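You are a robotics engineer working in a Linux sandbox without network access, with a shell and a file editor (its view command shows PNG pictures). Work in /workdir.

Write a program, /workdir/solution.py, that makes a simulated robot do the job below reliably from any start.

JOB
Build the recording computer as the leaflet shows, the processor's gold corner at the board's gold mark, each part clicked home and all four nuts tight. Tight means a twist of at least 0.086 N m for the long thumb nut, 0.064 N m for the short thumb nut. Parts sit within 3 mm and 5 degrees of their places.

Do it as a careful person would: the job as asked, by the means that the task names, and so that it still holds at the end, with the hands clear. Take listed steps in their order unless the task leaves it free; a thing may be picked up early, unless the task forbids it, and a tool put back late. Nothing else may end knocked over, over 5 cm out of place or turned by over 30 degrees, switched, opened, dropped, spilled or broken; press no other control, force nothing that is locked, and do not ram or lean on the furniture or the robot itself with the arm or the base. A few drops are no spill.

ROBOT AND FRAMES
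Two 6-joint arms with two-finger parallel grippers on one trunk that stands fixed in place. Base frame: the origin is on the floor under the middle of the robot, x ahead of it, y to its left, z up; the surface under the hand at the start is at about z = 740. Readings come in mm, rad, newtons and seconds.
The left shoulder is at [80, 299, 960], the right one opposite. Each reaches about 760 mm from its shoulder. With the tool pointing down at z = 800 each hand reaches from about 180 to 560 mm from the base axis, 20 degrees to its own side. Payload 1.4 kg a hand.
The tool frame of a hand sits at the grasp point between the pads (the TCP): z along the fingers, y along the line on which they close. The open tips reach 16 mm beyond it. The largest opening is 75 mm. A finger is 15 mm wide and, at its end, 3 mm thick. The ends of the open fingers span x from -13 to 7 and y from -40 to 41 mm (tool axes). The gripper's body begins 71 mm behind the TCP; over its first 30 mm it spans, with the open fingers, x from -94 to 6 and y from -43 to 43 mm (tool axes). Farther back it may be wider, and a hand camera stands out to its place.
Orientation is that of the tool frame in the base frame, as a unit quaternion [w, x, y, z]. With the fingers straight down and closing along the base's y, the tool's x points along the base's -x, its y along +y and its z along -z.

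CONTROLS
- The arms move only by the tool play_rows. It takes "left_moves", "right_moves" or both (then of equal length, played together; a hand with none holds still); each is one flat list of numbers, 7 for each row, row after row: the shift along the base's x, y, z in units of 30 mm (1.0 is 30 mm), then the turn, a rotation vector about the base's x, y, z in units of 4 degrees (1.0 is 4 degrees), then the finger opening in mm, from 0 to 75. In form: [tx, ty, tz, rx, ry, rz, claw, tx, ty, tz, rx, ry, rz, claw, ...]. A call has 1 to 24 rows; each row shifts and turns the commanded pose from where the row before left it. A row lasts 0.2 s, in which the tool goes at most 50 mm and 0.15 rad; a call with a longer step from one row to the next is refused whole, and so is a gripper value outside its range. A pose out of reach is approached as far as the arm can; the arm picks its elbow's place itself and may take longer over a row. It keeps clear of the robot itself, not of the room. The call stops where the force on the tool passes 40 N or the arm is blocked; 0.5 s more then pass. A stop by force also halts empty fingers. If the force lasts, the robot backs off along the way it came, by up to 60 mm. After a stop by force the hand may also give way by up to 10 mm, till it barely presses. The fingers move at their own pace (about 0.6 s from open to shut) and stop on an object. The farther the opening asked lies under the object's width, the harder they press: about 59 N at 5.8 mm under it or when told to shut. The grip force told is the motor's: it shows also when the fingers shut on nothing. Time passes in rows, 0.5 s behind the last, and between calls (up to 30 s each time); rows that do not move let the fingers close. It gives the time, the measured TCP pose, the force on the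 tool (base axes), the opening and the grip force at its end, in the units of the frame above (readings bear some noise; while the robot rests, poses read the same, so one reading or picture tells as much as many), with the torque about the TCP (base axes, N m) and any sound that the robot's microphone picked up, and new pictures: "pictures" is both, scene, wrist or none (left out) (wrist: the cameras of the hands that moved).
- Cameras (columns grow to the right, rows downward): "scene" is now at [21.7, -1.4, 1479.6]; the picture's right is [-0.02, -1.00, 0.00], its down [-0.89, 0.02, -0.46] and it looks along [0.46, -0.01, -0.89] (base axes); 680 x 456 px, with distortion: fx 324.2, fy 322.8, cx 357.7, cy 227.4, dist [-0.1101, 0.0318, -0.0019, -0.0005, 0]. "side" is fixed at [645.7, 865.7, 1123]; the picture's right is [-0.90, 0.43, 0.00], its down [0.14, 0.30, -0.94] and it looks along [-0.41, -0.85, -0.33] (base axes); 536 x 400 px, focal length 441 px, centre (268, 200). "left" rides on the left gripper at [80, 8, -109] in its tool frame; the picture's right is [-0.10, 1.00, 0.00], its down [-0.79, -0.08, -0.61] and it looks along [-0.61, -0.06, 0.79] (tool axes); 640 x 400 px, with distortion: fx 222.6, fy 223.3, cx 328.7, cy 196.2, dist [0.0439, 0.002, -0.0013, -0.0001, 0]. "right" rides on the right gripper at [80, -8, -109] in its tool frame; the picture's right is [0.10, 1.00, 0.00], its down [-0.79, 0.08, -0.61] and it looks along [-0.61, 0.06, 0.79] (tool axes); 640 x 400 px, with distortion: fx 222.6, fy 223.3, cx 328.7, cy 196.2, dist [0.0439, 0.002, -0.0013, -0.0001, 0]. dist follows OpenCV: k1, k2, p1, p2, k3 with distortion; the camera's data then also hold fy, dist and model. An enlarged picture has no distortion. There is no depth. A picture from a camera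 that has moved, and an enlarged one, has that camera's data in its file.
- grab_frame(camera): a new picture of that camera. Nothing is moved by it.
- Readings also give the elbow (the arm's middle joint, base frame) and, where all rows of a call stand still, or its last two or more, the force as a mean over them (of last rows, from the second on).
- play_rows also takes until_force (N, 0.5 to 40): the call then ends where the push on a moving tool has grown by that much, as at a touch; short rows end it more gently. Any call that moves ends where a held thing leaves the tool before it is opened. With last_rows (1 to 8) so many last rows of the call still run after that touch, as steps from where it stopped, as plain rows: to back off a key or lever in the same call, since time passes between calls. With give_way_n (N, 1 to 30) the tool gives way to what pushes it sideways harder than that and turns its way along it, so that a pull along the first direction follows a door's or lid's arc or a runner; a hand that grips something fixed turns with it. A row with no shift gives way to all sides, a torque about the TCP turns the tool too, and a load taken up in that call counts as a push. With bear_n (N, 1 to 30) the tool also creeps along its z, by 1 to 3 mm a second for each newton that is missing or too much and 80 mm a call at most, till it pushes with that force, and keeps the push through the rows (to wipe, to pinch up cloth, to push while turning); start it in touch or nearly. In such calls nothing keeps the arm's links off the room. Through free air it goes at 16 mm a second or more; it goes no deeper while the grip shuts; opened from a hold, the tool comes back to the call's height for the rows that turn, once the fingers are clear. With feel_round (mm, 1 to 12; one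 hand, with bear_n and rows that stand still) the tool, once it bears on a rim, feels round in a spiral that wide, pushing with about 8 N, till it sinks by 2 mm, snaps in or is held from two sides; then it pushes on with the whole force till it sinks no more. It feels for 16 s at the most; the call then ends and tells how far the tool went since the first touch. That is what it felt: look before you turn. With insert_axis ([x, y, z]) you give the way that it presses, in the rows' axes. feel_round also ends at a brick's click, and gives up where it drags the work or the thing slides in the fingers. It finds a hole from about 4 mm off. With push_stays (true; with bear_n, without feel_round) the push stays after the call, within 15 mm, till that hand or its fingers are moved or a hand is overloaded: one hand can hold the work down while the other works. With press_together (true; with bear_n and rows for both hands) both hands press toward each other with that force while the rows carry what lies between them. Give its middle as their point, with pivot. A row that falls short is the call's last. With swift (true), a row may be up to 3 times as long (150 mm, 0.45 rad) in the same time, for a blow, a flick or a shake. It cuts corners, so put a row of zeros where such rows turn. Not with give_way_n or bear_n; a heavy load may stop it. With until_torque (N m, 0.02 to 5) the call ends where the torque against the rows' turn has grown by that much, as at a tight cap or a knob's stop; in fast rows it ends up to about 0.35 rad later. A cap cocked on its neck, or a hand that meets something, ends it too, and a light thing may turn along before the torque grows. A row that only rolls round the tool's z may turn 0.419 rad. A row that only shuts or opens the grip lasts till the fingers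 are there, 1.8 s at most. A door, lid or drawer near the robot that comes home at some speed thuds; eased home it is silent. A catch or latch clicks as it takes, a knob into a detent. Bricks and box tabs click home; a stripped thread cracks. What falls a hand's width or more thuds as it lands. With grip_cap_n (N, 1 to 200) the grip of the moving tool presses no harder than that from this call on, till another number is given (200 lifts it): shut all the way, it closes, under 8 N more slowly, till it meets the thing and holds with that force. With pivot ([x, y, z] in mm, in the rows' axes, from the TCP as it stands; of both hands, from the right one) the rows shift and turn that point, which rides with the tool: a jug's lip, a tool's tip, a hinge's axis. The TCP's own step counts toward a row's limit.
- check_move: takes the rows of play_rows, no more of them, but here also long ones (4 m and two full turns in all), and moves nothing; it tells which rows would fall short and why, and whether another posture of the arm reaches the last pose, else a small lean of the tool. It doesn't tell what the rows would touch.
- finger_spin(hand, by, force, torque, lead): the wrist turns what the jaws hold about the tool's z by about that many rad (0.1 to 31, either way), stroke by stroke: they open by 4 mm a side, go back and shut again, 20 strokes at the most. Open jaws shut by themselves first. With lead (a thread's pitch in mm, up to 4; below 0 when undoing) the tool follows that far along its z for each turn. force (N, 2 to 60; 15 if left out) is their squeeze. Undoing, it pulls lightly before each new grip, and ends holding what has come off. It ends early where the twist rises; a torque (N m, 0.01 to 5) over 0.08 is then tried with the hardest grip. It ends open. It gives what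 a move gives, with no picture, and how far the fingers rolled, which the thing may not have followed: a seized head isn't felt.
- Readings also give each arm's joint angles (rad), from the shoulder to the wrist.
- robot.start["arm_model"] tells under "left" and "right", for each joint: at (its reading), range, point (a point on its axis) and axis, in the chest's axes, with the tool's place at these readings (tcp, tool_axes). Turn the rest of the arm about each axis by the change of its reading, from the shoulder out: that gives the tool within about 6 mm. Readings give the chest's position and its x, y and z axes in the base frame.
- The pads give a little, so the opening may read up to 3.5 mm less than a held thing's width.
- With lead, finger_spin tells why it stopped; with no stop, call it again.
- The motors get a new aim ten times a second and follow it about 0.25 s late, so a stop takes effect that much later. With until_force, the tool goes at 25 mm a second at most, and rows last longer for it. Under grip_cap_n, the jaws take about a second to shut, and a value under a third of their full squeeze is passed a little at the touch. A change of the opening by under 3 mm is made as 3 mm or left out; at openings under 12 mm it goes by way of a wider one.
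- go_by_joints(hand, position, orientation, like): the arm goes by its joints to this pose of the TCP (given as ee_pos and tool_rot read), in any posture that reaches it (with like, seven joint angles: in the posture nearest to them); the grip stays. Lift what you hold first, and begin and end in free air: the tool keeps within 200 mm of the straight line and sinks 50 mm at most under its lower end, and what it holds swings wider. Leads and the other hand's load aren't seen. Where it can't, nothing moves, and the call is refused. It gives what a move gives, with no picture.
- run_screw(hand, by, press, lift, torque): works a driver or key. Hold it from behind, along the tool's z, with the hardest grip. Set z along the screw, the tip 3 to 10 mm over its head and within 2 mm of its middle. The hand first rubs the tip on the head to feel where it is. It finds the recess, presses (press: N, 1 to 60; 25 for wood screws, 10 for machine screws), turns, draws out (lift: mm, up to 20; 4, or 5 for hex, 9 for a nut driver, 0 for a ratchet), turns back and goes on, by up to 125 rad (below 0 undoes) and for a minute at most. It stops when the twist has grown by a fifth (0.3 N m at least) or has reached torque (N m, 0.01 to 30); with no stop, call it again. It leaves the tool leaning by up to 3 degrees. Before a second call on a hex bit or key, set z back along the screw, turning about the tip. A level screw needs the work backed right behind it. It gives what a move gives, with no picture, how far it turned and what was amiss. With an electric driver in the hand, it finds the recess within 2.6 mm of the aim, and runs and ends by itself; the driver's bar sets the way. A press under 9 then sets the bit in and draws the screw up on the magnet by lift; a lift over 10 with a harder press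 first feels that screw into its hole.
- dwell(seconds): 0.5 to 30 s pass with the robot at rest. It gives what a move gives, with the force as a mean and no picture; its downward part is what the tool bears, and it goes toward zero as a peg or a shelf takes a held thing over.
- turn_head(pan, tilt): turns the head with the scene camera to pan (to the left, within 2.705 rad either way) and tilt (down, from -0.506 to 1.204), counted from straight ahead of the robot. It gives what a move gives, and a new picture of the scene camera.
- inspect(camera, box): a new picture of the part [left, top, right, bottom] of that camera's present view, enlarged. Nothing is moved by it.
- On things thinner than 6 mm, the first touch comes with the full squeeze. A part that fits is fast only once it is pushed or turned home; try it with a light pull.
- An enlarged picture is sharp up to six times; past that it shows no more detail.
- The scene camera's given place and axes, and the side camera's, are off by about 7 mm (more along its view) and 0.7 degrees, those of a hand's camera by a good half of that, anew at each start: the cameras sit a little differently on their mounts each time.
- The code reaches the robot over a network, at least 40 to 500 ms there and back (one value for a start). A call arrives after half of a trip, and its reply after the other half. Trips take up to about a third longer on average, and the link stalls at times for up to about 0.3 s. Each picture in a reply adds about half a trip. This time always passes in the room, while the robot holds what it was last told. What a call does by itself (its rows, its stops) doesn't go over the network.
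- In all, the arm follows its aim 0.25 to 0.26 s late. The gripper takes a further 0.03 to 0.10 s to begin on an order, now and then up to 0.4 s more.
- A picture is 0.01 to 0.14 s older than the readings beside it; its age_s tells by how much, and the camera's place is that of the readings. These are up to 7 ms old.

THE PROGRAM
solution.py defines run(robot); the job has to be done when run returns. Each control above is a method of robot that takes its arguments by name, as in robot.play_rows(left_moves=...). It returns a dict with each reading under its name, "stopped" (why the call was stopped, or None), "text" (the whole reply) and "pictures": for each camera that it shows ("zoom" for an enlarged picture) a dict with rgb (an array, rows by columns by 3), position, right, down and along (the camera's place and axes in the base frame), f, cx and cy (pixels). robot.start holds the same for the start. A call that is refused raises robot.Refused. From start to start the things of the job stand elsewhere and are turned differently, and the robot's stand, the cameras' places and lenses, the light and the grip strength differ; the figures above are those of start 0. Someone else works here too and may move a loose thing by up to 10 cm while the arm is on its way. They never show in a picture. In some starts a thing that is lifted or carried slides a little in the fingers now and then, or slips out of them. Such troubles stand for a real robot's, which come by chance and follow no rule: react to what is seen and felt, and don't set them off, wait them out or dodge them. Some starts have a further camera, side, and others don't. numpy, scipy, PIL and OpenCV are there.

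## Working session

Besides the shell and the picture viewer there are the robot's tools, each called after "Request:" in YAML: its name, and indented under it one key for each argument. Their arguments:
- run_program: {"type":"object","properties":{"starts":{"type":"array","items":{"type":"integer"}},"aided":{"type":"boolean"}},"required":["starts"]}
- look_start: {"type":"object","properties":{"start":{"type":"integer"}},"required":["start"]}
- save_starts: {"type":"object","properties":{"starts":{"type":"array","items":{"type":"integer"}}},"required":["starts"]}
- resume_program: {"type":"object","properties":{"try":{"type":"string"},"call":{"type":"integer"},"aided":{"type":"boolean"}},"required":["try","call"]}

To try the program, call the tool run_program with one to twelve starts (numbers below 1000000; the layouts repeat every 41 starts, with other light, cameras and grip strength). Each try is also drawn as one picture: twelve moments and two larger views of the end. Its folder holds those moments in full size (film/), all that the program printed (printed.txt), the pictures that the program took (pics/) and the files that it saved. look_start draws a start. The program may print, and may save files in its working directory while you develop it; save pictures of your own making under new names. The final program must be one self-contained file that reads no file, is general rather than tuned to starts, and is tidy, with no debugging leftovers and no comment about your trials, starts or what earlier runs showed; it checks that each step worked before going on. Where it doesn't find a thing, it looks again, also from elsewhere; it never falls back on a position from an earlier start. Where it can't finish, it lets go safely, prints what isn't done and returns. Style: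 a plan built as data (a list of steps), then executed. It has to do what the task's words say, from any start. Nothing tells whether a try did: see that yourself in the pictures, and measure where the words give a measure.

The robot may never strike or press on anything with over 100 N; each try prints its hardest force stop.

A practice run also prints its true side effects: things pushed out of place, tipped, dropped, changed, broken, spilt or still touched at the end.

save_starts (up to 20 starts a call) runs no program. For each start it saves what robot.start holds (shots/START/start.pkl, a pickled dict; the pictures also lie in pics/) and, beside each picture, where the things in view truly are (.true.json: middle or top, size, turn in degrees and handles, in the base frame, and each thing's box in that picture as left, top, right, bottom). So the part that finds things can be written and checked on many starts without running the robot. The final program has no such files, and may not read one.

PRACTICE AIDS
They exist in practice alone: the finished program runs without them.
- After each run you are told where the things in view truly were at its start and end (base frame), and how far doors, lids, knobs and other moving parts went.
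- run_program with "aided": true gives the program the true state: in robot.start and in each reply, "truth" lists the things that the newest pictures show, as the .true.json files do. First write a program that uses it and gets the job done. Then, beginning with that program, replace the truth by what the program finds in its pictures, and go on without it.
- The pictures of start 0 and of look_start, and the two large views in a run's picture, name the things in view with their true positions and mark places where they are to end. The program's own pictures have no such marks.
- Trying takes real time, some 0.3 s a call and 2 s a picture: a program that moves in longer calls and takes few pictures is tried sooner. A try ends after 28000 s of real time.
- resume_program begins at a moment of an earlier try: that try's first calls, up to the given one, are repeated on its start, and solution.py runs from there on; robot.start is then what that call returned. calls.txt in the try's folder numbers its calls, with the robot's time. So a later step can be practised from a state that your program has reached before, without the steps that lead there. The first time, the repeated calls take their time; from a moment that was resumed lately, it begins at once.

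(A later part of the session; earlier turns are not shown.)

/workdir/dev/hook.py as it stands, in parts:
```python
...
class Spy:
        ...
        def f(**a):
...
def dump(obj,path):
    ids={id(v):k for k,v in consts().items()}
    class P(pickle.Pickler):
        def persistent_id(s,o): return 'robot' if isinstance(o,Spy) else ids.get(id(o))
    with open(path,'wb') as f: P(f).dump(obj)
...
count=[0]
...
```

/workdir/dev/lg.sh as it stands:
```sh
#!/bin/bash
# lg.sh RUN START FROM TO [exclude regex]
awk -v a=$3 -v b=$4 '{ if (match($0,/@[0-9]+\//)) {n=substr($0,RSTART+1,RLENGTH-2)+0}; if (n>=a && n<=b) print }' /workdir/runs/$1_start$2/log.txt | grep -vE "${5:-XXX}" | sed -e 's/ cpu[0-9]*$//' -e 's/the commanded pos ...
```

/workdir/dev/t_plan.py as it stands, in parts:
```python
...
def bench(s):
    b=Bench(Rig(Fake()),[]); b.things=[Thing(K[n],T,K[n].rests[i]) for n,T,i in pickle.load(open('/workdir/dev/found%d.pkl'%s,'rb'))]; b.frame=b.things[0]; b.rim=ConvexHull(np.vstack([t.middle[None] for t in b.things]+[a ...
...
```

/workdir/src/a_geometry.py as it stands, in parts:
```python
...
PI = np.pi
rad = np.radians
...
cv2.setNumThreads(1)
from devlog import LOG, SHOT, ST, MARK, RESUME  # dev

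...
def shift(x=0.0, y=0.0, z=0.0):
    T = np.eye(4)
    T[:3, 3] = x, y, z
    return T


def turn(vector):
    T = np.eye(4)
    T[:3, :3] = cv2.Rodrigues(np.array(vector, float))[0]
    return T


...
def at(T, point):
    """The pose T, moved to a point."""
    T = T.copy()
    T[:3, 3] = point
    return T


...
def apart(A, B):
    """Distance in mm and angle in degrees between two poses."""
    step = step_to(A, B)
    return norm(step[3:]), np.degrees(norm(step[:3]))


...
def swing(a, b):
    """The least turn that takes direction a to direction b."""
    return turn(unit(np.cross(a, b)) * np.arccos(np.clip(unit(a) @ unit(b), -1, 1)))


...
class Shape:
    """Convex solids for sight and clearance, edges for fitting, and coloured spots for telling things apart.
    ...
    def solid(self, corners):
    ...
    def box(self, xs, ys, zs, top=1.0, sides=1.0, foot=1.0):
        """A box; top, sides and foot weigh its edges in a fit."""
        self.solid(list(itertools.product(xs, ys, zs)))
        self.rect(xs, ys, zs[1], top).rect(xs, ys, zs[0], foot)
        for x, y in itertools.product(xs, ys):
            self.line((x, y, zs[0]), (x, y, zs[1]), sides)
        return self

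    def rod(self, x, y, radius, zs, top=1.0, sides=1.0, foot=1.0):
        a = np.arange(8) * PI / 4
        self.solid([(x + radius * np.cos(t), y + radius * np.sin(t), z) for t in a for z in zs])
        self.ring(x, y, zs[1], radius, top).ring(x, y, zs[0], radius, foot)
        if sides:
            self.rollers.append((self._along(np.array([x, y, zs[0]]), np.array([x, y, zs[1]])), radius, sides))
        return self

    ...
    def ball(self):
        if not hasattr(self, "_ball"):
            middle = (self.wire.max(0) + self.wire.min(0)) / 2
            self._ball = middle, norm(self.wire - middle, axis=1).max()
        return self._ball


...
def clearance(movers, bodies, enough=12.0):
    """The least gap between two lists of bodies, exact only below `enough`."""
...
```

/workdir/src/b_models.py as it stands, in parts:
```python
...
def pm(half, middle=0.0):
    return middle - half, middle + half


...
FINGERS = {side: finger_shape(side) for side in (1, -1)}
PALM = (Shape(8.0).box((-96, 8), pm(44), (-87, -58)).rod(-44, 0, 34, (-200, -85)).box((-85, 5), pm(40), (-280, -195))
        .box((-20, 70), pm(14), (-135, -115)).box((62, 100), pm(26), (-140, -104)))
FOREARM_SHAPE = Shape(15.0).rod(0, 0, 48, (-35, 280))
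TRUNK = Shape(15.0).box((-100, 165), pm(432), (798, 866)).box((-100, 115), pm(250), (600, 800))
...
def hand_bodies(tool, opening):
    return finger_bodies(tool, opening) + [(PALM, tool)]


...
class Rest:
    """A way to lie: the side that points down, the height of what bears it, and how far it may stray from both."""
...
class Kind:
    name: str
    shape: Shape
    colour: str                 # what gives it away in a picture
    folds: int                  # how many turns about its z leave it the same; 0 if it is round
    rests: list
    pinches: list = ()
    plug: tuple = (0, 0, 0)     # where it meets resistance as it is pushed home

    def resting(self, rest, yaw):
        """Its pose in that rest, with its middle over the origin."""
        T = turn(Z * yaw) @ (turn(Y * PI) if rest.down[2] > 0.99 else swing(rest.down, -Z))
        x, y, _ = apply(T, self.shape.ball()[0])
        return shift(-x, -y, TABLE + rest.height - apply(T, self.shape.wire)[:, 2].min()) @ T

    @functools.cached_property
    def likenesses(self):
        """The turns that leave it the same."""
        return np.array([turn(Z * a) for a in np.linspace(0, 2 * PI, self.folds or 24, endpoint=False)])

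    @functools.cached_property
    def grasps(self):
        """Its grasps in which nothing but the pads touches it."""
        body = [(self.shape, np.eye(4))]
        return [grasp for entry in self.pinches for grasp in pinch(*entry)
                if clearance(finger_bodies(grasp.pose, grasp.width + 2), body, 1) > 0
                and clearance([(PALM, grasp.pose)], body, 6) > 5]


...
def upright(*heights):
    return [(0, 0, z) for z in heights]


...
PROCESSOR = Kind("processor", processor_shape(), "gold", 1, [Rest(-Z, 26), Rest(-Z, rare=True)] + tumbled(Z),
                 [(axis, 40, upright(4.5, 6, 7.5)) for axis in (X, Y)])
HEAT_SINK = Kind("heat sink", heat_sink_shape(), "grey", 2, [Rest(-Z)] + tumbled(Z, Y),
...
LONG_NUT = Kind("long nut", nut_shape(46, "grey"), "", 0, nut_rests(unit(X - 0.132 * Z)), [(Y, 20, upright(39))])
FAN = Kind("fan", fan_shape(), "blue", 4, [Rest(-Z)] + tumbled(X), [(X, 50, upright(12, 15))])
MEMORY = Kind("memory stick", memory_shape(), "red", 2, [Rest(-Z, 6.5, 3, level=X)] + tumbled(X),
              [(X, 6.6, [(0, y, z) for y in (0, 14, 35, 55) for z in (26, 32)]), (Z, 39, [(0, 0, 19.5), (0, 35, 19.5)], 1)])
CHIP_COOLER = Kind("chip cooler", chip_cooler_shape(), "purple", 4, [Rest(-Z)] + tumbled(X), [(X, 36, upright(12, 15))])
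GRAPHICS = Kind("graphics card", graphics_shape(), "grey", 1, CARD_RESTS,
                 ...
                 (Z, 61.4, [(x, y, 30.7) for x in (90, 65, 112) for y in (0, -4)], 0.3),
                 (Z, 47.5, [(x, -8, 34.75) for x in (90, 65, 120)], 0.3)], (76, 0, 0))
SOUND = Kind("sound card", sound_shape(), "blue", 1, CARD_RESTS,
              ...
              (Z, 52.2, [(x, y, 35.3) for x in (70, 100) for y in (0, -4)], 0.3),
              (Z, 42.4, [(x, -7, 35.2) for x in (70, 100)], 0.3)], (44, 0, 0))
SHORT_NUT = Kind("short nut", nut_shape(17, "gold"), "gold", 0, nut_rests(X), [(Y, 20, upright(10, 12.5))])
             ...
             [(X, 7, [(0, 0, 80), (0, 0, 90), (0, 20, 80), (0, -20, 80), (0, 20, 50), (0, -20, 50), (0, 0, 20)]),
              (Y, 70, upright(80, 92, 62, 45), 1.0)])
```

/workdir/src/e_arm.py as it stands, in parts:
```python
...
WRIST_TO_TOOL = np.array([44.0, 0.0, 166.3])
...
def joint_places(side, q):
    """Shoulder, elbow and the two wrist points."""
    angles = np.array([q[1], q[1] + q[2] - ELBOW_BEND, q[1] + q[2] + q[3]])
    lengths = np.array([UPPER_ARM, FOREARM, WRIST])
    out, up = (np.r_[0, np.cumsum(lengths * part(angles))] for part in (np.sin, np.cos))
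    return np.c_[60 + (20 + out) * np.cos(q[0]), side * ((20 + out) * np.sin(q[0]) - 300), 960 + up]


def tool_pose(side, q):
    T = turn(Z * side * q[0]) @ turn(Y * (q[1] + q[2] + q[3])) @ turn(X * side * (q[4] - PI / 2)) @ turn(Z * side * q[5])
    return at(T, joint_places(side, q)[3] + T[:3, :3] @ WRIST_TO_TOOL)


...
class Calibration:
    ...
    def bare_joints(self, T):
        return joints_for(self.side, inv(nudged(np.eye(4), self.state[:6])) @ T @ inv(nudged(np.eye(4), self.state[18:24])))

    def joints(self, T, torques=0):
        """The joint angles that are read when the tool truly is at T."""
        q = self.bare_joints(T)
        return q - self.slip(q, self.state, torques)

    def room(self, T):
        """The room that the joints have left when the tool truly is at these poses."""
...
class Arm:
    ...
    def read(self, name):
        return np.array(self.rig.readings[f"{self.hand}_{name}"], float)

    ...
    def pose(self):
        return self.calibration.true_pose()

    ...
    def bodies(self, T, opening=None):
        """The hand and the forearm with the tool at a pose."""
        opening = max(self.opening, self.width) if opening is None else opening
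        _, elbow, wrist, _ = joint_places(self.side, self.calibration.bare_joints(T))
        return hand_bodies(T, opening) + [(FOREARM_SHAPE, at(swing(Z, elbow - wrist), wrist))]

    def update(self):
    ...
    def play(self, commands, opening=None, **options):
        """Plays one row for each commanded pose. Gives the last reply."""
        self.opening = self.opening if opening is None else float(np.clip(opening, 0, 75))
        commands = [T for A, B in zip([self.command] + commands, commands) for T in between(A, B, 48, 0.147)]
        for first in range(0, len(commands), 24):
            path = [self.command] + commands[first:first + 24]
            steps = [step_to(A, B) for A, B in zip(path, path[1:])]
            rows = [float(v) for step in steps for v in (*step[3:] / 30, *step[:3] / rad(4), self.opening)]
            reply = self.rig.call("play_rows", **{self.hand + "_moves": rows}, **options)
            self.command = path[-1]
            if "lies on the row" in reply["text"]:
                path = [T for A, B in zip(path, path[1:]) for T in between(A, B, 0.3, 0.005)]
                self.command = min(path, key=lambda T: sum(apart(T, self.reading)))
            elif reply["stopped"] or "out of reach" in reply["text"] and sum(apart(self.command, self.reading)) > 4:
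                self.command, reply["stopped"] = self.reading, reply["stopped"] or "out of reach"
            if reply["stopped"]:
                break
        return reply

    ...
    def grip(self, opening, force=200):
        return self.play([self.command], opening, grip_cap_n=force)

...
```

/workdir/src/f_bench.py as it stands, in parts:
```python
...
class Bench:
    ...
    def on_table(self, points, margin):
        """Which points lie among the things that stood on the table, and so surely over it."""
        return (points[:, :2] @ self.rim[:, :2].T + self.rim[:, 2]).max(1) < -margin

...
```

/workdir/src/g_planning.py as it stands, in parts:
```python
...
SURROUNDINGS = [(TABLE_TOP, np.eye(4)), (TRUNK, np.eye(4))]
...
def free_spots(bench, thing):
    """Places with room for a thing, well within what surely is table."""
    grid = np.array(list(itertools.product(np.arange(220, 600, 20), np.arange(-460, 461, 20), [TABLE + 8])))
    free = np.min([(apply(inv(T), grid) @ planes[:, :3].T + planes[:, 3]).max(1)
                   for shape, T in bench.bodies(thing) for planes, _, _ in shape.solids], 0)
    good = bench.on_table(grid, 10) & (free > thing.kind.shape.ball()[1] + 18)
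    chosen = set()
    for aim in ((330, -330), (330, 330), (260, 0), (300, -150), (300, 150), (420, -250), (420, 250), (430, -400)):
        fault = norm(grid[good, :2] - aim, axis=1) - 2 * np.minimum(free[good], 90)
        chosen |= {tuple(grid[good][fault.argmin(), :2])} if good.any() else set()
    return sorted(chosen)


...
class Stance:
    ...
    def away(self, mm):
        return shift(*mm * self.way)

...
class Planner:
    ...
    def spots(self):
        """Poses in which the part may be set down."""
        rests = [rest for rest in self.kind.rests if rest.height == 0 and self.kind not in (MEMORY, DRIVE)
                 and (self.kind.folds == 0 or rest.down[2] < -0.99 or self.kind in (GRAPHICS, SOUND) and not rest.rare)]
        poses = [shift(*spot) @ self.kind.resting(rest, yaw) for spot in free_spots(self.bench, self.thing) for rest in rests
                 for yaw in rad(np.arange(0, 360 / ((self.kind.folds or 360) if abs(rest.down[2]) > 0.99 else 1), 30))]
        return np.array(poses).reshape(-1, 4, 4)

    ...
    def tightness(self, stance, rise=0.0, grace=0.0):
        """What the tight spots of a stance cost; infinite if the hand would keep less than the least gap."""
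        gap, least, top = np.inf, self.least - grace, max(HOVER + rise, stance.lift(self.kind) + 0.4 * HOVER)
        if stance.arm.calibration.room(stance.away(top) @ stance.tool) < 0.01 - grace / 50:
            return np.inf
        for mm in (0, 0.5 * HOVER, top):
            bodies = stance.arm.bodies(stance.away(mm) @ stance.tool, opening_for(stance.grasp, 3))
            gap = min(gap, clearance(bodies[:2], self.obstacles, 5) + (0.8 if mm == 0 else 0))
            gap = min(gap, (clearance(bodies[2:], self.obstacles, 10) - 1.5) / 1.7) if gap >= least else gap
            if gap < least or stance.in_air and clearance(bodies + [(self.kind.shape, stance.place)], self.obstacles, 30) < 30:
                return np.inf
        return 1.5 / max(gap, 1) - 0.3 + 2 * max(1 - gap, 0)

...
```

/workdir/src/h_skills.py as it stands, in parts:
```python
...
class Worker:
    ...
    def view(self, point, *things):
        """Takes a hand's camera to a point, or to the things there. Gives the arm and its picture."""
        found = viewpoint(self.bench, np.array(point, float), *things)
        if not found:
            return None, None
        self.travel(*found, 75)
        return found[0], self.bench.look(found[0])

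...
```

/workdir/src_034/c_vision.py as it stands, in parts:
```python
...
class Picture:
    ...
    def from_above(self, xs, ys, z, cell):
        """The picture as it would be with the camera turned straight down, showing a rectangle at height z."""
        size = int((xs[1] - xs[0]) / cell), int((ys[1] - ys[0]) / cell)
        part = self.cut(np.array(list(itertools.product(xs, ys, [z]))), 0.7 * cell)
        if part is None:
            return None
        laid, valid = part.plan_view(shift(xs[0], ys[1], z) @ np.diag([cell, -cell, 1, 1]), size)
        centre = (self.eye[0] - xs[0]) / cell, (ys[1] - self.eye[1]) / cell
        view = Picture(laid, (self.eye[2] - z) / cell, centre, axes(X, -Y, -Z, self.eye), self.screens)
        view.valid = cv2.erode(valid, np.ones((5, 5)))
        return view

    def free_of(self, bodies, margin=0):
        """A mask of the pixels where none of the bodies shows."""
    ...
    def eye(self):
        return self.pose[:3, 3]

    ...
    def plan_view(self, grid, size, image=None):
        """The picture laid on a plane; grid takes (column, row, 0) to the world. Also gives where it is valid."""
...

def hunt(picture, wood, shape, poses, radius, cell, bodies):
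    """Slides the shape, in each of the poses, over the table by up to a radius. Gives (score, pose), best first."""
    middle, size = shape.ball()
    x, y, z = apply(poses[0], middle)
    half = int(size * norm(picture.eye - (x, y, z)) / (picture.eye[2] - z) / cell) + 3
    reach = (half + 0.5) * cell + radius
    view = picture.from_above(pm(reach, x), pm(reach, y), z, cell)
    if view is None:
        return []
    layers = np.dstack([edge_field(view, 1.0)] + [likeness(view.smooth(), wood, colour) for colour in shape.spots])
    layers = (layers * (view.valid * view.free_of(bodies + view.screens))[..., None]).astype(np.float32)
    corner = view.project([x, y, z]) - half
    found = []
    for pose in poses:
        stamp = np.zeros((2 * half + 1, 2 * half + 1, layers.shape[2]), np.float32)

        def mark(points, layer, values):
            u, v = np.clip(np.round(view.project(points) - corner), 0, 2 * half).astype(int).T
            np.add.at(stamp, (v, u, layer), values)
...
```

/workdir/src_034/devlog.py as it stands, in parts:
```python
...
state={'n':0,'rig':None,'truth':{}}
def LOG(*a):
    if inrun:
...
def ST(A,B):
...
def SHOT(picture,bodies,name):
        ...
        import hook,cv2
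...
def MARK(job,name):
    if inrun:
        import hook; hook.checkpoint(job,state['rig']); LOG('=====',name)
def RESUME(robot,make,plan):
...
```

View /workdir/v/s.png

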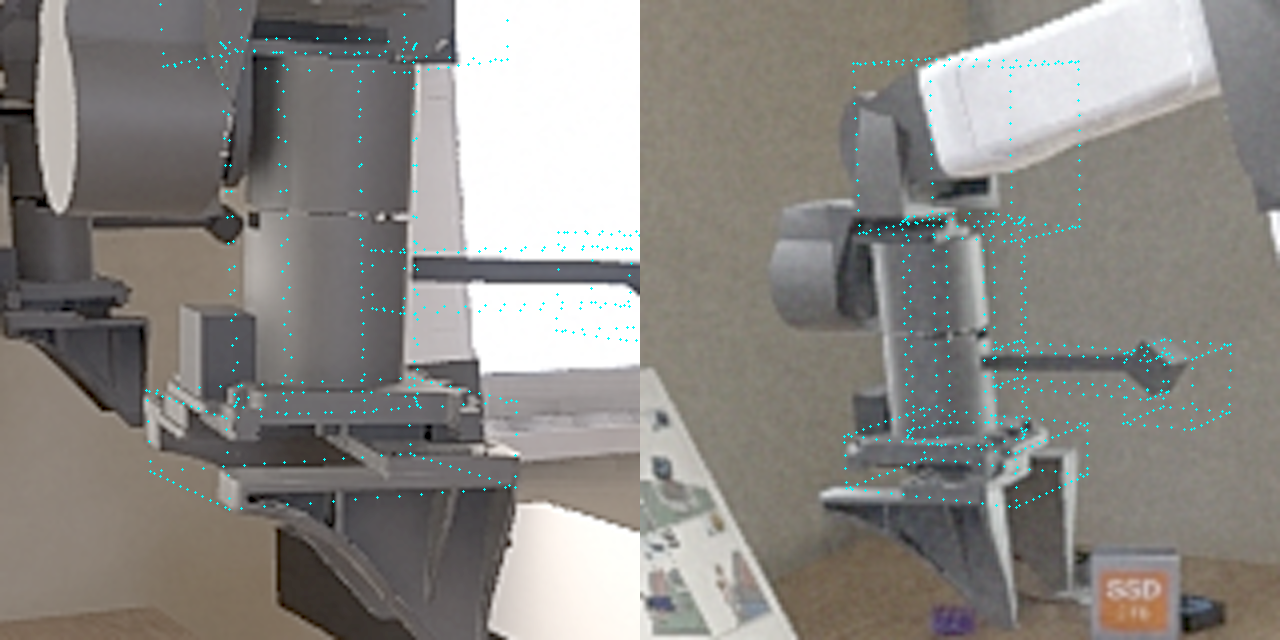

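```bash
cd /workdir; W=150 dev/lg.sh 035 15 1456 1470 "look|views"; W=150 dev/lg.sh 035 12 1290 1303 "look|views"; W=150 dev/lg.sh 035 17 1305 1322 "look|views"; cd dev; python t_pose.py 035_start15:$(awk '$NF=="inspect" && $1<1468 {n=$1} END{print n}' ../runs/035_start15/calls.txt):r  035_start12:$(awk '$NF=="inspect" && $1<1302 {n=$1} END{print n}' ../runs/035_start12/calls.txt):r 035_start12:$(awk '$NF=="inspect" && $1<586 {n=$1} END{print n-1}' ../runs/035_start12/calls.txt):l
```

```text
===== click in the graphics card @1456/2094
route 8.0 ['r10', 'ra75', 'la32', 'l0'] @1456/2094
 travel right 23 [277.1 174.8 797.7] tilt 10 @1456/2094
 sight graphics card [((0.68), (0.79))] 0 [0.3 1.7 0.6|-10.6 -2.0 7.5]
 sight graphics card [((0.73), (0.79))] 0 [0.0 -0.4 -0.1|0.7 -0.8 2.0]
 approach 24 75.0 out of reach [0.5 0.7 1.3] [0.2 -0.1 -0.1|1.3 0.2 13.1]
TROUBLE Trouble the fingers met something beside the graphics card @1469/2112
route 7.9 ['r11', 'ra75', 'la32', 'l0'] @1469/2112
 travel right 2 [267. 171.4 807.3] tilt 11 @1469/2112
 sight graphics card [((0.76), (0.78))] 0 [-0.2 0.5 0.1|-0.7 0.7 -2.1]
 sight graphics card [((0.73), (0.78))] 0 [0.2 -0.5 -0.2|0.7 -0.6 2.0]
 approach 22 75.0 out of reach [-0.3 -0.4 0.5] [-0.1 -0.1 0.4|-1.5 0.9 15.7]
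TROUBLE Trouble the short nut cannot be brought to its place as it lies @1291/2208
route inf @1291/2208
 travel left 1 [ 244.6 -183.4 851.6] tilt 40 @1291/2208
 sight short nut [((0.56), (0.56)), ((0.55), (0.57))] 0 [0.0 0.0 0.4|-0.1 0.0 0.0]
TROUBLE Trouble the short nut cannot be brought to its place as it lies @1295/2213
route inf @1295/2213
 travel left 1 [ 244.5 -183.4 851.6] tilt 40 @1295/2213
 sight short nut [((0.53), (0.54)), ((0.54), (0.55))] 10 [0.3 0.5 0.0|10.4 17.8 10.1]
TROUBLE Trouble the short nut cannot be brought to its place as it lies @1299/2219
route 6.6 ['r30', 'r30', 'r45', 'r30', 'l0', 'l0'] @1299/2219
 travel left 44 [ 215. 560. 1000.] tilt 9 @1299/2219
 travel right 24 [ 183.8 -298.9 802.5] tilt 30 @1301/2238
 sight short nut [((0.58), (0.66)), ((0.46), (0.49))] 0 [-0.1 2.7 30.2|-8.4 -8.8 -10.1]
 sight short nut [((0.66), (0.74)), ((0.67), (0.71))] 10 [0.8 -0.8 -1.8|1.3 1.1 10.0]
 approach 20 34 [-0.5 -1.7 1.6] [-0.0 -0.5 0.8|-0.9 1.1 0.8]
 travel right 23 [ 380.9 -10.8 1010.7] tilt 51 @1305/2093
 travel left 38 [ 348.6 -4.7 1043.6] tilt 37 @1306/2099
 sight held 0.86 [1.1 0.8 0.9|-2.2 2.8 -0.8]
 sight held 0.82 [1.3 0.9 0.7|-1.2 2.7 -0.9]
 approach 28 21 [ 0.6 -2.9 -0.1] [0.4 0.3 -0.2|-1.3 -0.7 1.5]
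 grip left 6.3 7 F [-2.1 0.4 0.2] [-0.2 -0.1 -0.1|-0.2 -1.6 0.3] @1319/2120
TROUBLE Trouble the right arm did not get there: out of reach @1322/2122
route 0.0 ['l36', 'l0'] @1322/2122
 frame 0.79 [0.0 -0.0 -0.0|-0.3 -0.1 -0.0]
035_start15 1463 1531_zoom.json tcp [246.01 180.47 809.05] z [-0.18  0.1  -0.98] x [ 0.96 -0.2  -0.2 ] q [ 1.22  1.07  0.87  1.18  1.37 -1.71] fold 243 room 0.33 trunk hand 2 fore 139 
 [[  67. -281.  960.]
 [ 147.  -64. 1086.]
 [ 233.  171. 1054.]
 [ 234.  173.  980.]]
035_start12 1299 1363_zoom.json tcp [ 246.03 -202.31  857.38] z [-0.32 -0.56 -0.76] x [ 0.6   0.51 -0.62] q [0.67 0.34 2.06 1.41 1.82 3.11] fold 93 room -1.06 trunk hand 37 fore 147 
 [[  76. -288.  960.]
 [ 144. -233. 1209.]
 [ 308. -102. 1070.]
 [ 273. -131. 1012.]]
035_start12 580 /629_zoom.json tcp [347.51 189.47 810.66] z [ 0.69 -0.1  -0.72] x [-0.7   0.18 -0.69] q [ 0.46  0.06  2.72 -0.38  1.79  0.16] fold 107 room 0.33 trunk hand 11 fore 71 
 [[  78.  291.  960.]
 [  92.  284. 1224.]
 [ 219.  220. 1015.]
 [ 264.  198.  961.]]
```

```bash
cd /workdir; grep -H "left the tool" runs/0[23]*/texts.txt | cut -c6-90; for a in "11 316 322" "12 1255 1275" "14 1138 1145" "16 472 479"; do set -- $a; echo "== $1"; W=110 dev/lg.sh 035 $1 $2 $3 "look|views|sight|approach"; done; grep -h "has left the hand" runs/03[0-4]*/log.txt | head; grep -c SLIP runs/035*/log.txt | tr '\n' ' '
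```

```text
027_start0/texts.txt:650 stopped in row 19 (left hand): the held thing left the tool;
027_start0/texts.txt:664 stopped in row 13 (left hand): the held thing left the tool;
027_start0/texts.txt:681 stopped in row 12 (left hand): the held thing left the tool;
027_start0/texts.txt:697 stopped in row 13 (left hand): the held thing left the tool;
027_start0/texts.txt:712 stopped in row 13 (left hand): the held thing left the tool;
027_start0/texts.txt:727 stopped in row 13 (left hand): the held thing left the tool;
027_start0/texts.txt:746 stopped in row 13 (left hand): the held thing left the tool;
027_start0/texts.txt:765 stopped in row 13 (left hand): the held thing left the tool;
030_start0/texts.txt:325 stopped in row 16 (left hand): the held thing left the tool;
030_start0/texts.txt:1151 stopped in row 24 (left hand): the held thing left the tool
030_start0/texts.txt:1156 stopped in row 9 (left hand): the held thing left the tool;
030_start1/texts.txt:281 stopped in row 17 (left hand): the held thing left the tool;
030_start1/texts.txt:402 stopped in row 17 (right hand): the held thing left the tool
030_start1/texts.txt:1149 stopped in row 18 (left hand): the held thing left the tool
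030_start1/texts.txt:1153 stopped in row 12 (left hand): the held thing left the tool
030_start1/texts.txt:1267 stopped in row 18 (left hand): the held thing left the tool
030_start1/texts.txt:1283 stopped in row 18 (left hand): the held thing left the tool
030_start1/texts.txt:1287 stopped in row 12 (left hand): the held thing left the tool
030_start3/texts.txt:124 stopped in row 3 (right hand): the held thing left the tool;
030_start3/texts.txt:343 stopped in row 13 (left hand): the held thing left the tool;
030_start4/texts.txt:380 stopped in row 24 (left hand): the held thing left the tool;
030_start4/texts.txt:1183 stopped in row 1 (left hand): the held thing left the tool;
030_start4/texts.txt:1361 stopped in row 17 (left hand): the held thing left the tool
030_start5/texts.txt:279 stopped in row 9 (left hand): the held thing left the tool; 
030_start6/texts.txt:310 stopped in row 1 (left hand): the held thing left the tool; 
030_start8/texts.txt:290 stopped in row 23 (left hand): the held thing left the tool;
030_start8/texts.txt:420 stopped in row 13 (right hand): the held thing left the tool
030_start8/texts.txt:436 stopped in row 22 (right hand): the held thing left the tool
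030_start8/texts.txt:440 stopped in row 19 (right hand): the held thing left the tool
030_start8/texts.txt:458 stopped in row 24 (right hand): the held thing left the tool
030_start8/texts.txt:463 stopped in row 16 (right hand): the held thing left the tool
030_start8/texts.txt:488 stopped in row 24 (right hand): the held thing left the tool
030_start8/texts.txt:511 stopped in row 12 (right hand): the held thing left the tool
030_start8/texts.txt:557 stopped in row 13 (right hand): the held thing left the tool
030_start8/texts.txt:567 stopped in row 14 (right hand): the held thing left the tool
035_start11/texts.txt:320 stopped in row 4 (right hand): the held thing left the tool
035_start14/texts.txt:1143 stopped in row 12 (right hand): the held thing left the to
035_start16/texts.txt:477 stopped in row 9 (left hand): the held thing left the tool;
== 11
 grip right 18.7 20 F [-1. 0.4 1.7] [0.1 0.1 0.2|-0.7 -0.2 -1.0] @316/556
 hold 0.68 0.69 [-0.1 0.0 -0.0|-0.7 -0.0 0.0] [-0.1 0.4 -0.0|-0.8 0.1 0.6]
 frame 0.80 [0.0 -0.0 -0.0|0.3 0.1 0.0]
 travel right 46 [385. 40.4 877.3] tilt 0 @319/557
TROUBLE Astray the long nut has left the hand @320/560
 travel right 24 [ 215. -560. 1000.] tilt 9 @321/561
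== 12
== 14
 grip right 17.7 20 F [0.6 0.4 0.3] [-0.1 0.1 0.1|0.0 -0.6 -0.4] @1140/1896
 hold 0.94 0.94 [-0.0 0.0 0.0|-0.3 0.0 -0.0] [-0.0 0.3 0.0|-0.4 0.0 0.3]
 travel right 23 [337. 1.7 791.6] tilt 0 @1142/1897
TROUBLE Astray the short nut has left the hand @1143/1902
 travel right 28 [ 215. -560. 1000.] tilt 9 @1144/1903
== 16
 grip left 6.2 6.6 F [-2.7 -0.5 -0.2] [-0.1 -0.1 -0.1|-0.1 0.5 1.4] @473/828
 hold 0.71 0.79 [-0.0 -0.8 0.3|0.6 0.2 0.4] [0.1 -0.7 0.6|0.2 0.2 3.0]
 frame 0.73 [0.0 -0.0 -0.0|0.2 0.2 0.0]
 travel left 19 [406.6 247. 842.3] tilt 1 @476/830
TROUBLE Astray the memory stick has left the hand @477/834
 travel left 24 [ 215. 560. 1000.] tilt 9 @478/835
runs/035_start10/log.txt:2 runs/035_start11/log.txt:3 runs/035_start12/log.txt:0 runs/035_start13/log.txt:2 runs/035_start14/log.txt:3 runs/035_start15/log.txt:7 runs/035_start16/log.txt:1 runs/035_start17/log.txt:6 runs/035_start18/log.txt:3 runs/035_start19/log.txt:1 runs/035_start8/log.txt:14 runs/035_start9/log.txt:6 
```

```bash
cd /workdir; cp -r src src_035; cat > /tmp/ed1.py <<'E'
import re
def sub(f,a,b,n=1):
    p='/workdir/src/'+f; s=open(p).read(); assert s.count(a)>=1,(f,a[:60]); assert n==0 or s.count(a)==n,(f,a[:60],s.count(a)); open(p,'w').write(s.replace(a,b))
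E
cat > /tmp/e1.py <<'E'
exec(open('/tmp/ed1.py').read())
sub('b_models.py','''PALM = (Shape(8.0).box((-96, 8), pm(44), (-87, -58)).rod(-44, 0, 34, (-200, -85)).box((-85, 5), pm(40), (-280, -195))
        .box((-20, 70), pm(14), (-135, -115)).box((62, 100), pm(26), (-140, -104)))
''','''PALM = (Shape(8.0).box((-96, 8), pm(44), (-87, -58)).rod(-44, 0, 34, (-200, -85)).box((-94, -70), pm(16), (-118, -87))
        .box((-20, 70), pm(14), (-135, -115)).box((62, 100), pm(26), (-140, -104)))
WRIST_SHAPE = Shape(8.0).box(pm(45), pm(40), (-114, -29)).solid(
    [(x, 36 * np.cos(a), 36 * np.sin(a)) for x in (-102, -30) for a in (np.arange(8) + 0.5) * PI / 4])
''')
sub('e_arm.py','''        """The hand and the forearm with the tool at a pose."""
        opening = max(self.opening, self.width) if opening is None else opening
        _, elbow, wrist, _ = joint_places(self.side, self.calibration.bare_joints(T))
        return hand_bodies(T, opening) + [(FOREARM_SHAPE, at(swing(Z, elbow - wrist), wrist))]
''','''        """The hand, the wrist and the forearm with the tool at a pose."""
        opening = max(self.opening, self.width) if opening is None else opening
        q = self.calibration.bare_joints(T)
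        _, elbow, wrist, _ = joint_places(self.side, q)
        link = T @ shift(*-WRIST_TO_TOOL) @ turn(Z * -self.side * q[5]) @ turn(X * self.side * (PI / 2 - q[4]))
        return hand_bodies(T, opening) + [(WRIST_SHAPE, link), (FOREARM_SHAPE, at(swing(Z, elbow - wrist), wrist))]

    def trunk_gap(self, T):
        """The gap between the hand and the trunk as the robot itself reckons it, from its readings."""
        return clearance(hand_bodies(tool_pose(self.side, self.calibration.joints(T)), 75), [(TRUNK, np.eye(4))], 30)
''')
sub('e_arm.py','''            elif reply["stopped"] or "out of reach" in reply["text"] and sum(apart(self.command, self.reading)) > 4:
                self.command, reply["stopped"] = self.reading, reply["stopped"] or "out of reach"
''','''            elif reply["stopped"]:
                self.command = self.reading
            PLAYED(self, len(steps), reply)  # dev
''')
sub('a_geometry.py','from devlog import LOG, SHOT, ST, MARK, RESUME  # dev','from devlog import *  # dev')
sub('g_planning.py','''        if stance.arm.calibration.room(stance.away(top) @ stance.tool) < 0.01 - grace / 50:
            return np.inf
''','''        trunk = stance.arm.trunk_gap(stance.tool)
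        if trunk < 7 - 3 * grace or stance.arm.calibration.room(stance.away(top) @ stance.tool) < 0.01 - grace / 50:
            return np.inf
''')
sub('g_planning.py','''        return 1.5 / max(gap, 1) - 0.3 + 2 * max(1 - gap, 0)''','''        return 1.5 / max(gap, 1) - 0.3 + 2 * max(1 - gap, 0) + (2 if rise else 0.5) * (1 - trunk / 30)''')
sub('g_planning.py','''    good = bench.on_table(grid, 10) & (free > thing.kind.shape.ball()[1] + 18)
''','''    good = bench.on_table(grid, 10)
    good &= free > min(thing.kind.shape.ball()[1] + 18, 0.8 * free[good].max())
''')
sub('g_planning.py','''        return np.array(poses).reshape(-1, 4, 4)''','''        others = self.obstacles[len(SURROUNDINGS):]
        return np.array([T for T in poses if clearance([(self.kind.shape, T)], others, 12) > 10]).reshape(-1, 4, 4)''')
# grasps for parts that lie flat or upside down
sub('b_models.py','''[(axis, 40, upright(4.5, 6, 7.5)) for axis in (X, Y)])''','''[(axis, 40, upright(4.5, 6, 7.5, 0.8, -1.5)) for axis in (X, Y)])''')
sub('b_models.py','''[(X, 50, upright(12, 15))])''','''[(X, 50, upright(12, 15, 6))])''')
sub('b_models.py','''[(X, 36, upright(12, 15))])''','''[(X, 36, upright(12, 15, 8))])''')
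sub('b_models.py','''(Z, 39, [(0, 0, 19.5), (0, 35, 19.5)], 1)])''','''
               (Z, 39, [(x, y, 19.5) for x in (1.8, -1.8) for y in (35, 0, -35)], 1)])''')
sub('b_models.py','''for z in (26, 32)]), 
''','''for z in (26, 32)]),
''')
sub('b_models.py','''(Z, 47.5, [(x, -8, 34.75) for x in (90, 65, 120)], 0.3)]''','''(Z, 47.5, [(x, -9.5, 34.75) for x in (90, 65, 120)], 0.3)]''')
sub('b_models.py','''              (Z, 42.4, [(x, -7, 35.2) for x in (70, 100)], 0.3)]''','''              (Z, 61.4, [(44, -1, 30.7)], 0.3),
              (Z, 42.4, [(x, -8.5, 35.2) for x in (70, 100)], 0.5)]''')
sub('b_models.py','''(Y, 70, upright(80, 92, 62, 45), 1.0)])''','''(Y, 70, upright(80, 92, 62, 45), 1.0), (Y, 70, [(x, 0, z) for x in (1.6, -1.6) for z in (50, 30, 70)], 1.0)])''')
sub('b_models.py','''    @functools.cached_property
    def grasps(self):''','''    @functools.cached_property
    def leanings(self):
        """Rests all round, in which it may lean on something after a fall."""
        middle, wire = self.shape.ball()[0], self.shape.wire
        sector = 2 * PI / (self.folds or 1000)
        downs = [np.array([np.sin(a) * np.cos(b), np.sin(a) * np.sin(b), np.cos(a)]) for a in rad(np.arange(7.5, 180, 15))
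                 for b in np.linspace(0, sector, math.ceil(sector * np.sin(a) / rad(18)), endpoint=False)]
        heights = [((wire - middle) @ down).max() for down in downs]
        return [Rest(down, 0, 12, 8, True) for down, height in zip(downs, heights) if height < min(heights) + 25]

    @functools.cached_property
    def grasps(self):''')
sub('c_vision.py','''        laid, valid = part.plan_view(shift(xs[0], ys[1], z) @ np.diag([cell, -cell, 1, 1]), size)
''','''        grid = shift(xs[0], ys[1], z) @ np.diag([cell, -cell, 1, 1])
        laid, valid = part.plan_view(grid, size)
''')
sub('c_vision.py','''        view.valid = cv2.erode(valid, np.ones((5, 5)))''','''        view.grid, view.valid = grid, cv2.erode(valid, np.ones((5, 5)))''')
sub('c_vision.py','''def hunt(picture, wood, shape, poses, radius, cell, bodies):
    """Slides the shape, in each of the poses, over the table by up to a radius. Gives (score, pose), best first."""''','''def hunt(picture, wood, shape, poses, radius, cell, interest):
    """Slides the shape, in each of the poses, over the table by up to a radius. Gives (score, pose), best first.

    interest tells for a view how much each pixel counts.
    """''')
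sub('c_vision.py','''(layers * (view.valid * view.free_of(bodies + view.screens))[..., None])''','''(layers * interest(view)[..., None])''')
E
python /tmp/e1.py; cat >> src/devlog.py <<'E'
def PLAYED(arm,rows,reply):
    if inrun:
        with open('plays.txt','a') as f: f.write('%d %.0f %s r%d %s F%s w%.1f\n'%(arm.rig.robot.n,arm.rig.readings['time'],arm.hand[0],rows,ST(arm.command,arm.reading),np.round(arm.read('force')).astype(int).tolist(),arm.width))
def DUMP(name,*objects):
    if inrun:
        import hook,cv2,copy
        def small(o):
            if hasattr(o,'rgb') and hasattr(o,'screens'):
                o=copy.copy(o); o.cache={}; o.rgb=cv2.imencode('.png',o.rgb)[1]
            return o
        hook.dump([small(o) for o in objects],'d%04d_%s.pkl'%(state['rig'].robot.n,name))
DROPS={'p':0.0,'done':set()}
def DROP(arm,commands):
    """dev: lets a part fall on its first carry, by chance"""
    import random
    if not inrun or not arm.held or id(arm.held) in DROPS['done'] or len(commands)<12: return False
    DROPS['done'].add(id(arm.held)); key=state.get('step')
    rnd=random.Random(os.getcwd()+str(key))
    if key in DROPS['done'] or rnd.random()>DROPS['p']: DROPS['done'].add(key); return False
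    DROPS['done'].add(key); k=rnd.randint(3,min(14,len(commands)*6//10))
    arm.play(commands[:k]); LOG('DROP',arm.held.kind.name,k,arm.held.middle); arm.play(commands[k:k+1],min(arm.width+14,75)); arm.play([arm.command],75); arm.grip(0)
    return True
def OVERTIME(rig): return rig.readings['time']>state.get('limit',3600)
__all__=['LOG','ST','SHOT','MARK','RESUME','PLAYED','DUMP','DROP','OVERTIME']
E
sed -i "s/import hook; hook.checkpoint(job,state\['rig'\]); LOG('=====',name)/import hook; hook.checkpoint(job,state['rig']); LOG('=====',name); state['step']=name/" src/devlog.py; grep -n "step'\]=name" src/devlog.py; cat dev/t_plan.py | head -40; ls dev
```

```text
21:        import hook; hook.checkpoint(job,state['rig']); LOG('=====',name); state['step']=name
from hook import *
from g_planning import *
import b_models as M
class Fake:
    def __init__(s): s.start=pickle.load(open('/workdir/shots/0/start.pkl','rb'))
K={v.name:v for k,v in vars(M).items() if isinstance(v,Kind)}
STEPS=[(PROCESSOR,shift(0,50,31.4),3),(HEAT_SINK,shift(0,50,36.6),17)]+[(LONG_NUT,shift(x,y,43.3),14) for x,y in STUDS]+[(FAN,shift(0,50,73),5)]+[(MEMORY,shift(x,y,26.5),6) for x,y in MEMORY_SLOTS]+[(CHIP_COOLER,shift(82,-82,26.4),5),(GRAPHICS,shift(*POSTS[0],29),11),(SOUND,shift(*POSTS[1],29),11)]+[(SHORT_NUT,shift(x,y,92),10) for x,y in POSTS]+[(DRIVE,shift(x,y,13)@turn(Z*PI),20) for x,y in BAYS]
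def tilt(s): return int(round(np.degrees(np.arccos(np.clip(-s.tool[2,2],-1,1)))))
def desc(r): return ' '.join('%s%s%d'%(s.arm.hand[0].upper(),'a' if s.in_air else '',tilt(s)) for s in r) if r else 'NONE'
def bench(s):
    b=Bench(Rig(Fake()),[]); b.things=[Thing(K[n],T,K[n].rests[i]) for n,T,i in pickle.load(open('/workdir/dev/found%d.pkl'%s,'rb'))]; b.frame=b.things[0]; b.rim=ConvexHull(np.vstack([t.middle[None] for t in b.things]+[apply(b.frame.pose,FRAME.shape.corners[0]*.9)])[:,:2]).equations; return b
if __name__=='__main__':
  for s in eval(sys.argv[1]):
    b=bench(s); done=[]; out=[]; t00=time.time()
    for kind,seat,rise in STEPS:
        c=[t for t in b.things if t.kind is kind and t not in done]
        if not c: out.append(kind.name[:3]+' ?'); continue
        t=c[0]; t0=time.time(); p=Planner(b,t,b.frame.pose@seat,rise); cost,r=p.route()
        out.append('%s %s (%.1f%s)'%(kind.name[:3],desc(r),cost,'' if r else ' %d/%d'%(len(p.ends('start',p.holds)),len(p.ends('seat',p.holds))))+(' %.0fs'%(time.time()-t0) if time.time()-t0>5 else '')); t.pose=b.frame.pose@seat; done.append(t)
        if kind.folds==0: k=Planner(b,t,t.pose,0).stroke(); out[-1]+=' tw '+('%s/%.0f'%(desc([k[0]]),np.degrees(k[1])) if k else 'NONE')
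    print(s,b.frame.pose[:2,3].round(),round(np.degrees(yaw_of(b.frame.pose))),'%.0fs'%(time.time()-t00),' | '.join(out),flush=True)
T004.pkl
__pycache__
arm_left.pkl
arm_right.pkl
ba.py
ba1.py
base.py
bias.py
board_par.pkl
cams.pkl
cards.pkl
charts0.pkl
ck.py
found0.pkl
found1.pkl
found10.pkl
found11.pkl
found12.pkl
found14.pkl
found2.pkl
found3.pkl
found4.pkl
found5.pkl
found6.pkl
found7.pkl
found8.pkl
found9.pkl
hook.py
lg.sh
lib.py
loc7.pkl
m_arm.py
m_board.py
m_board2.py
m_finger.py
m_grip.py
m_k.py
m_parts.py
m_play.py
m_play2.py
m_snd.py
m_world.py
meas.py
meas_old.py
ov.py
pic.py
sh.py
sheet.py
side0.pkl
survey_script.py
t1.py
t_body.py
t_body2.py
t_find.py
t_hold.py
t_lim.py
t_loc.py
t_palm.py
t_plan.py
t_pose.py
t_press.py
t_side.py
t_st.py
t_w2.py
t_w3.py
t_way.py
t_way2.py
t_why.py
tab.py
world0.pkl
x1.py
x2.py
```

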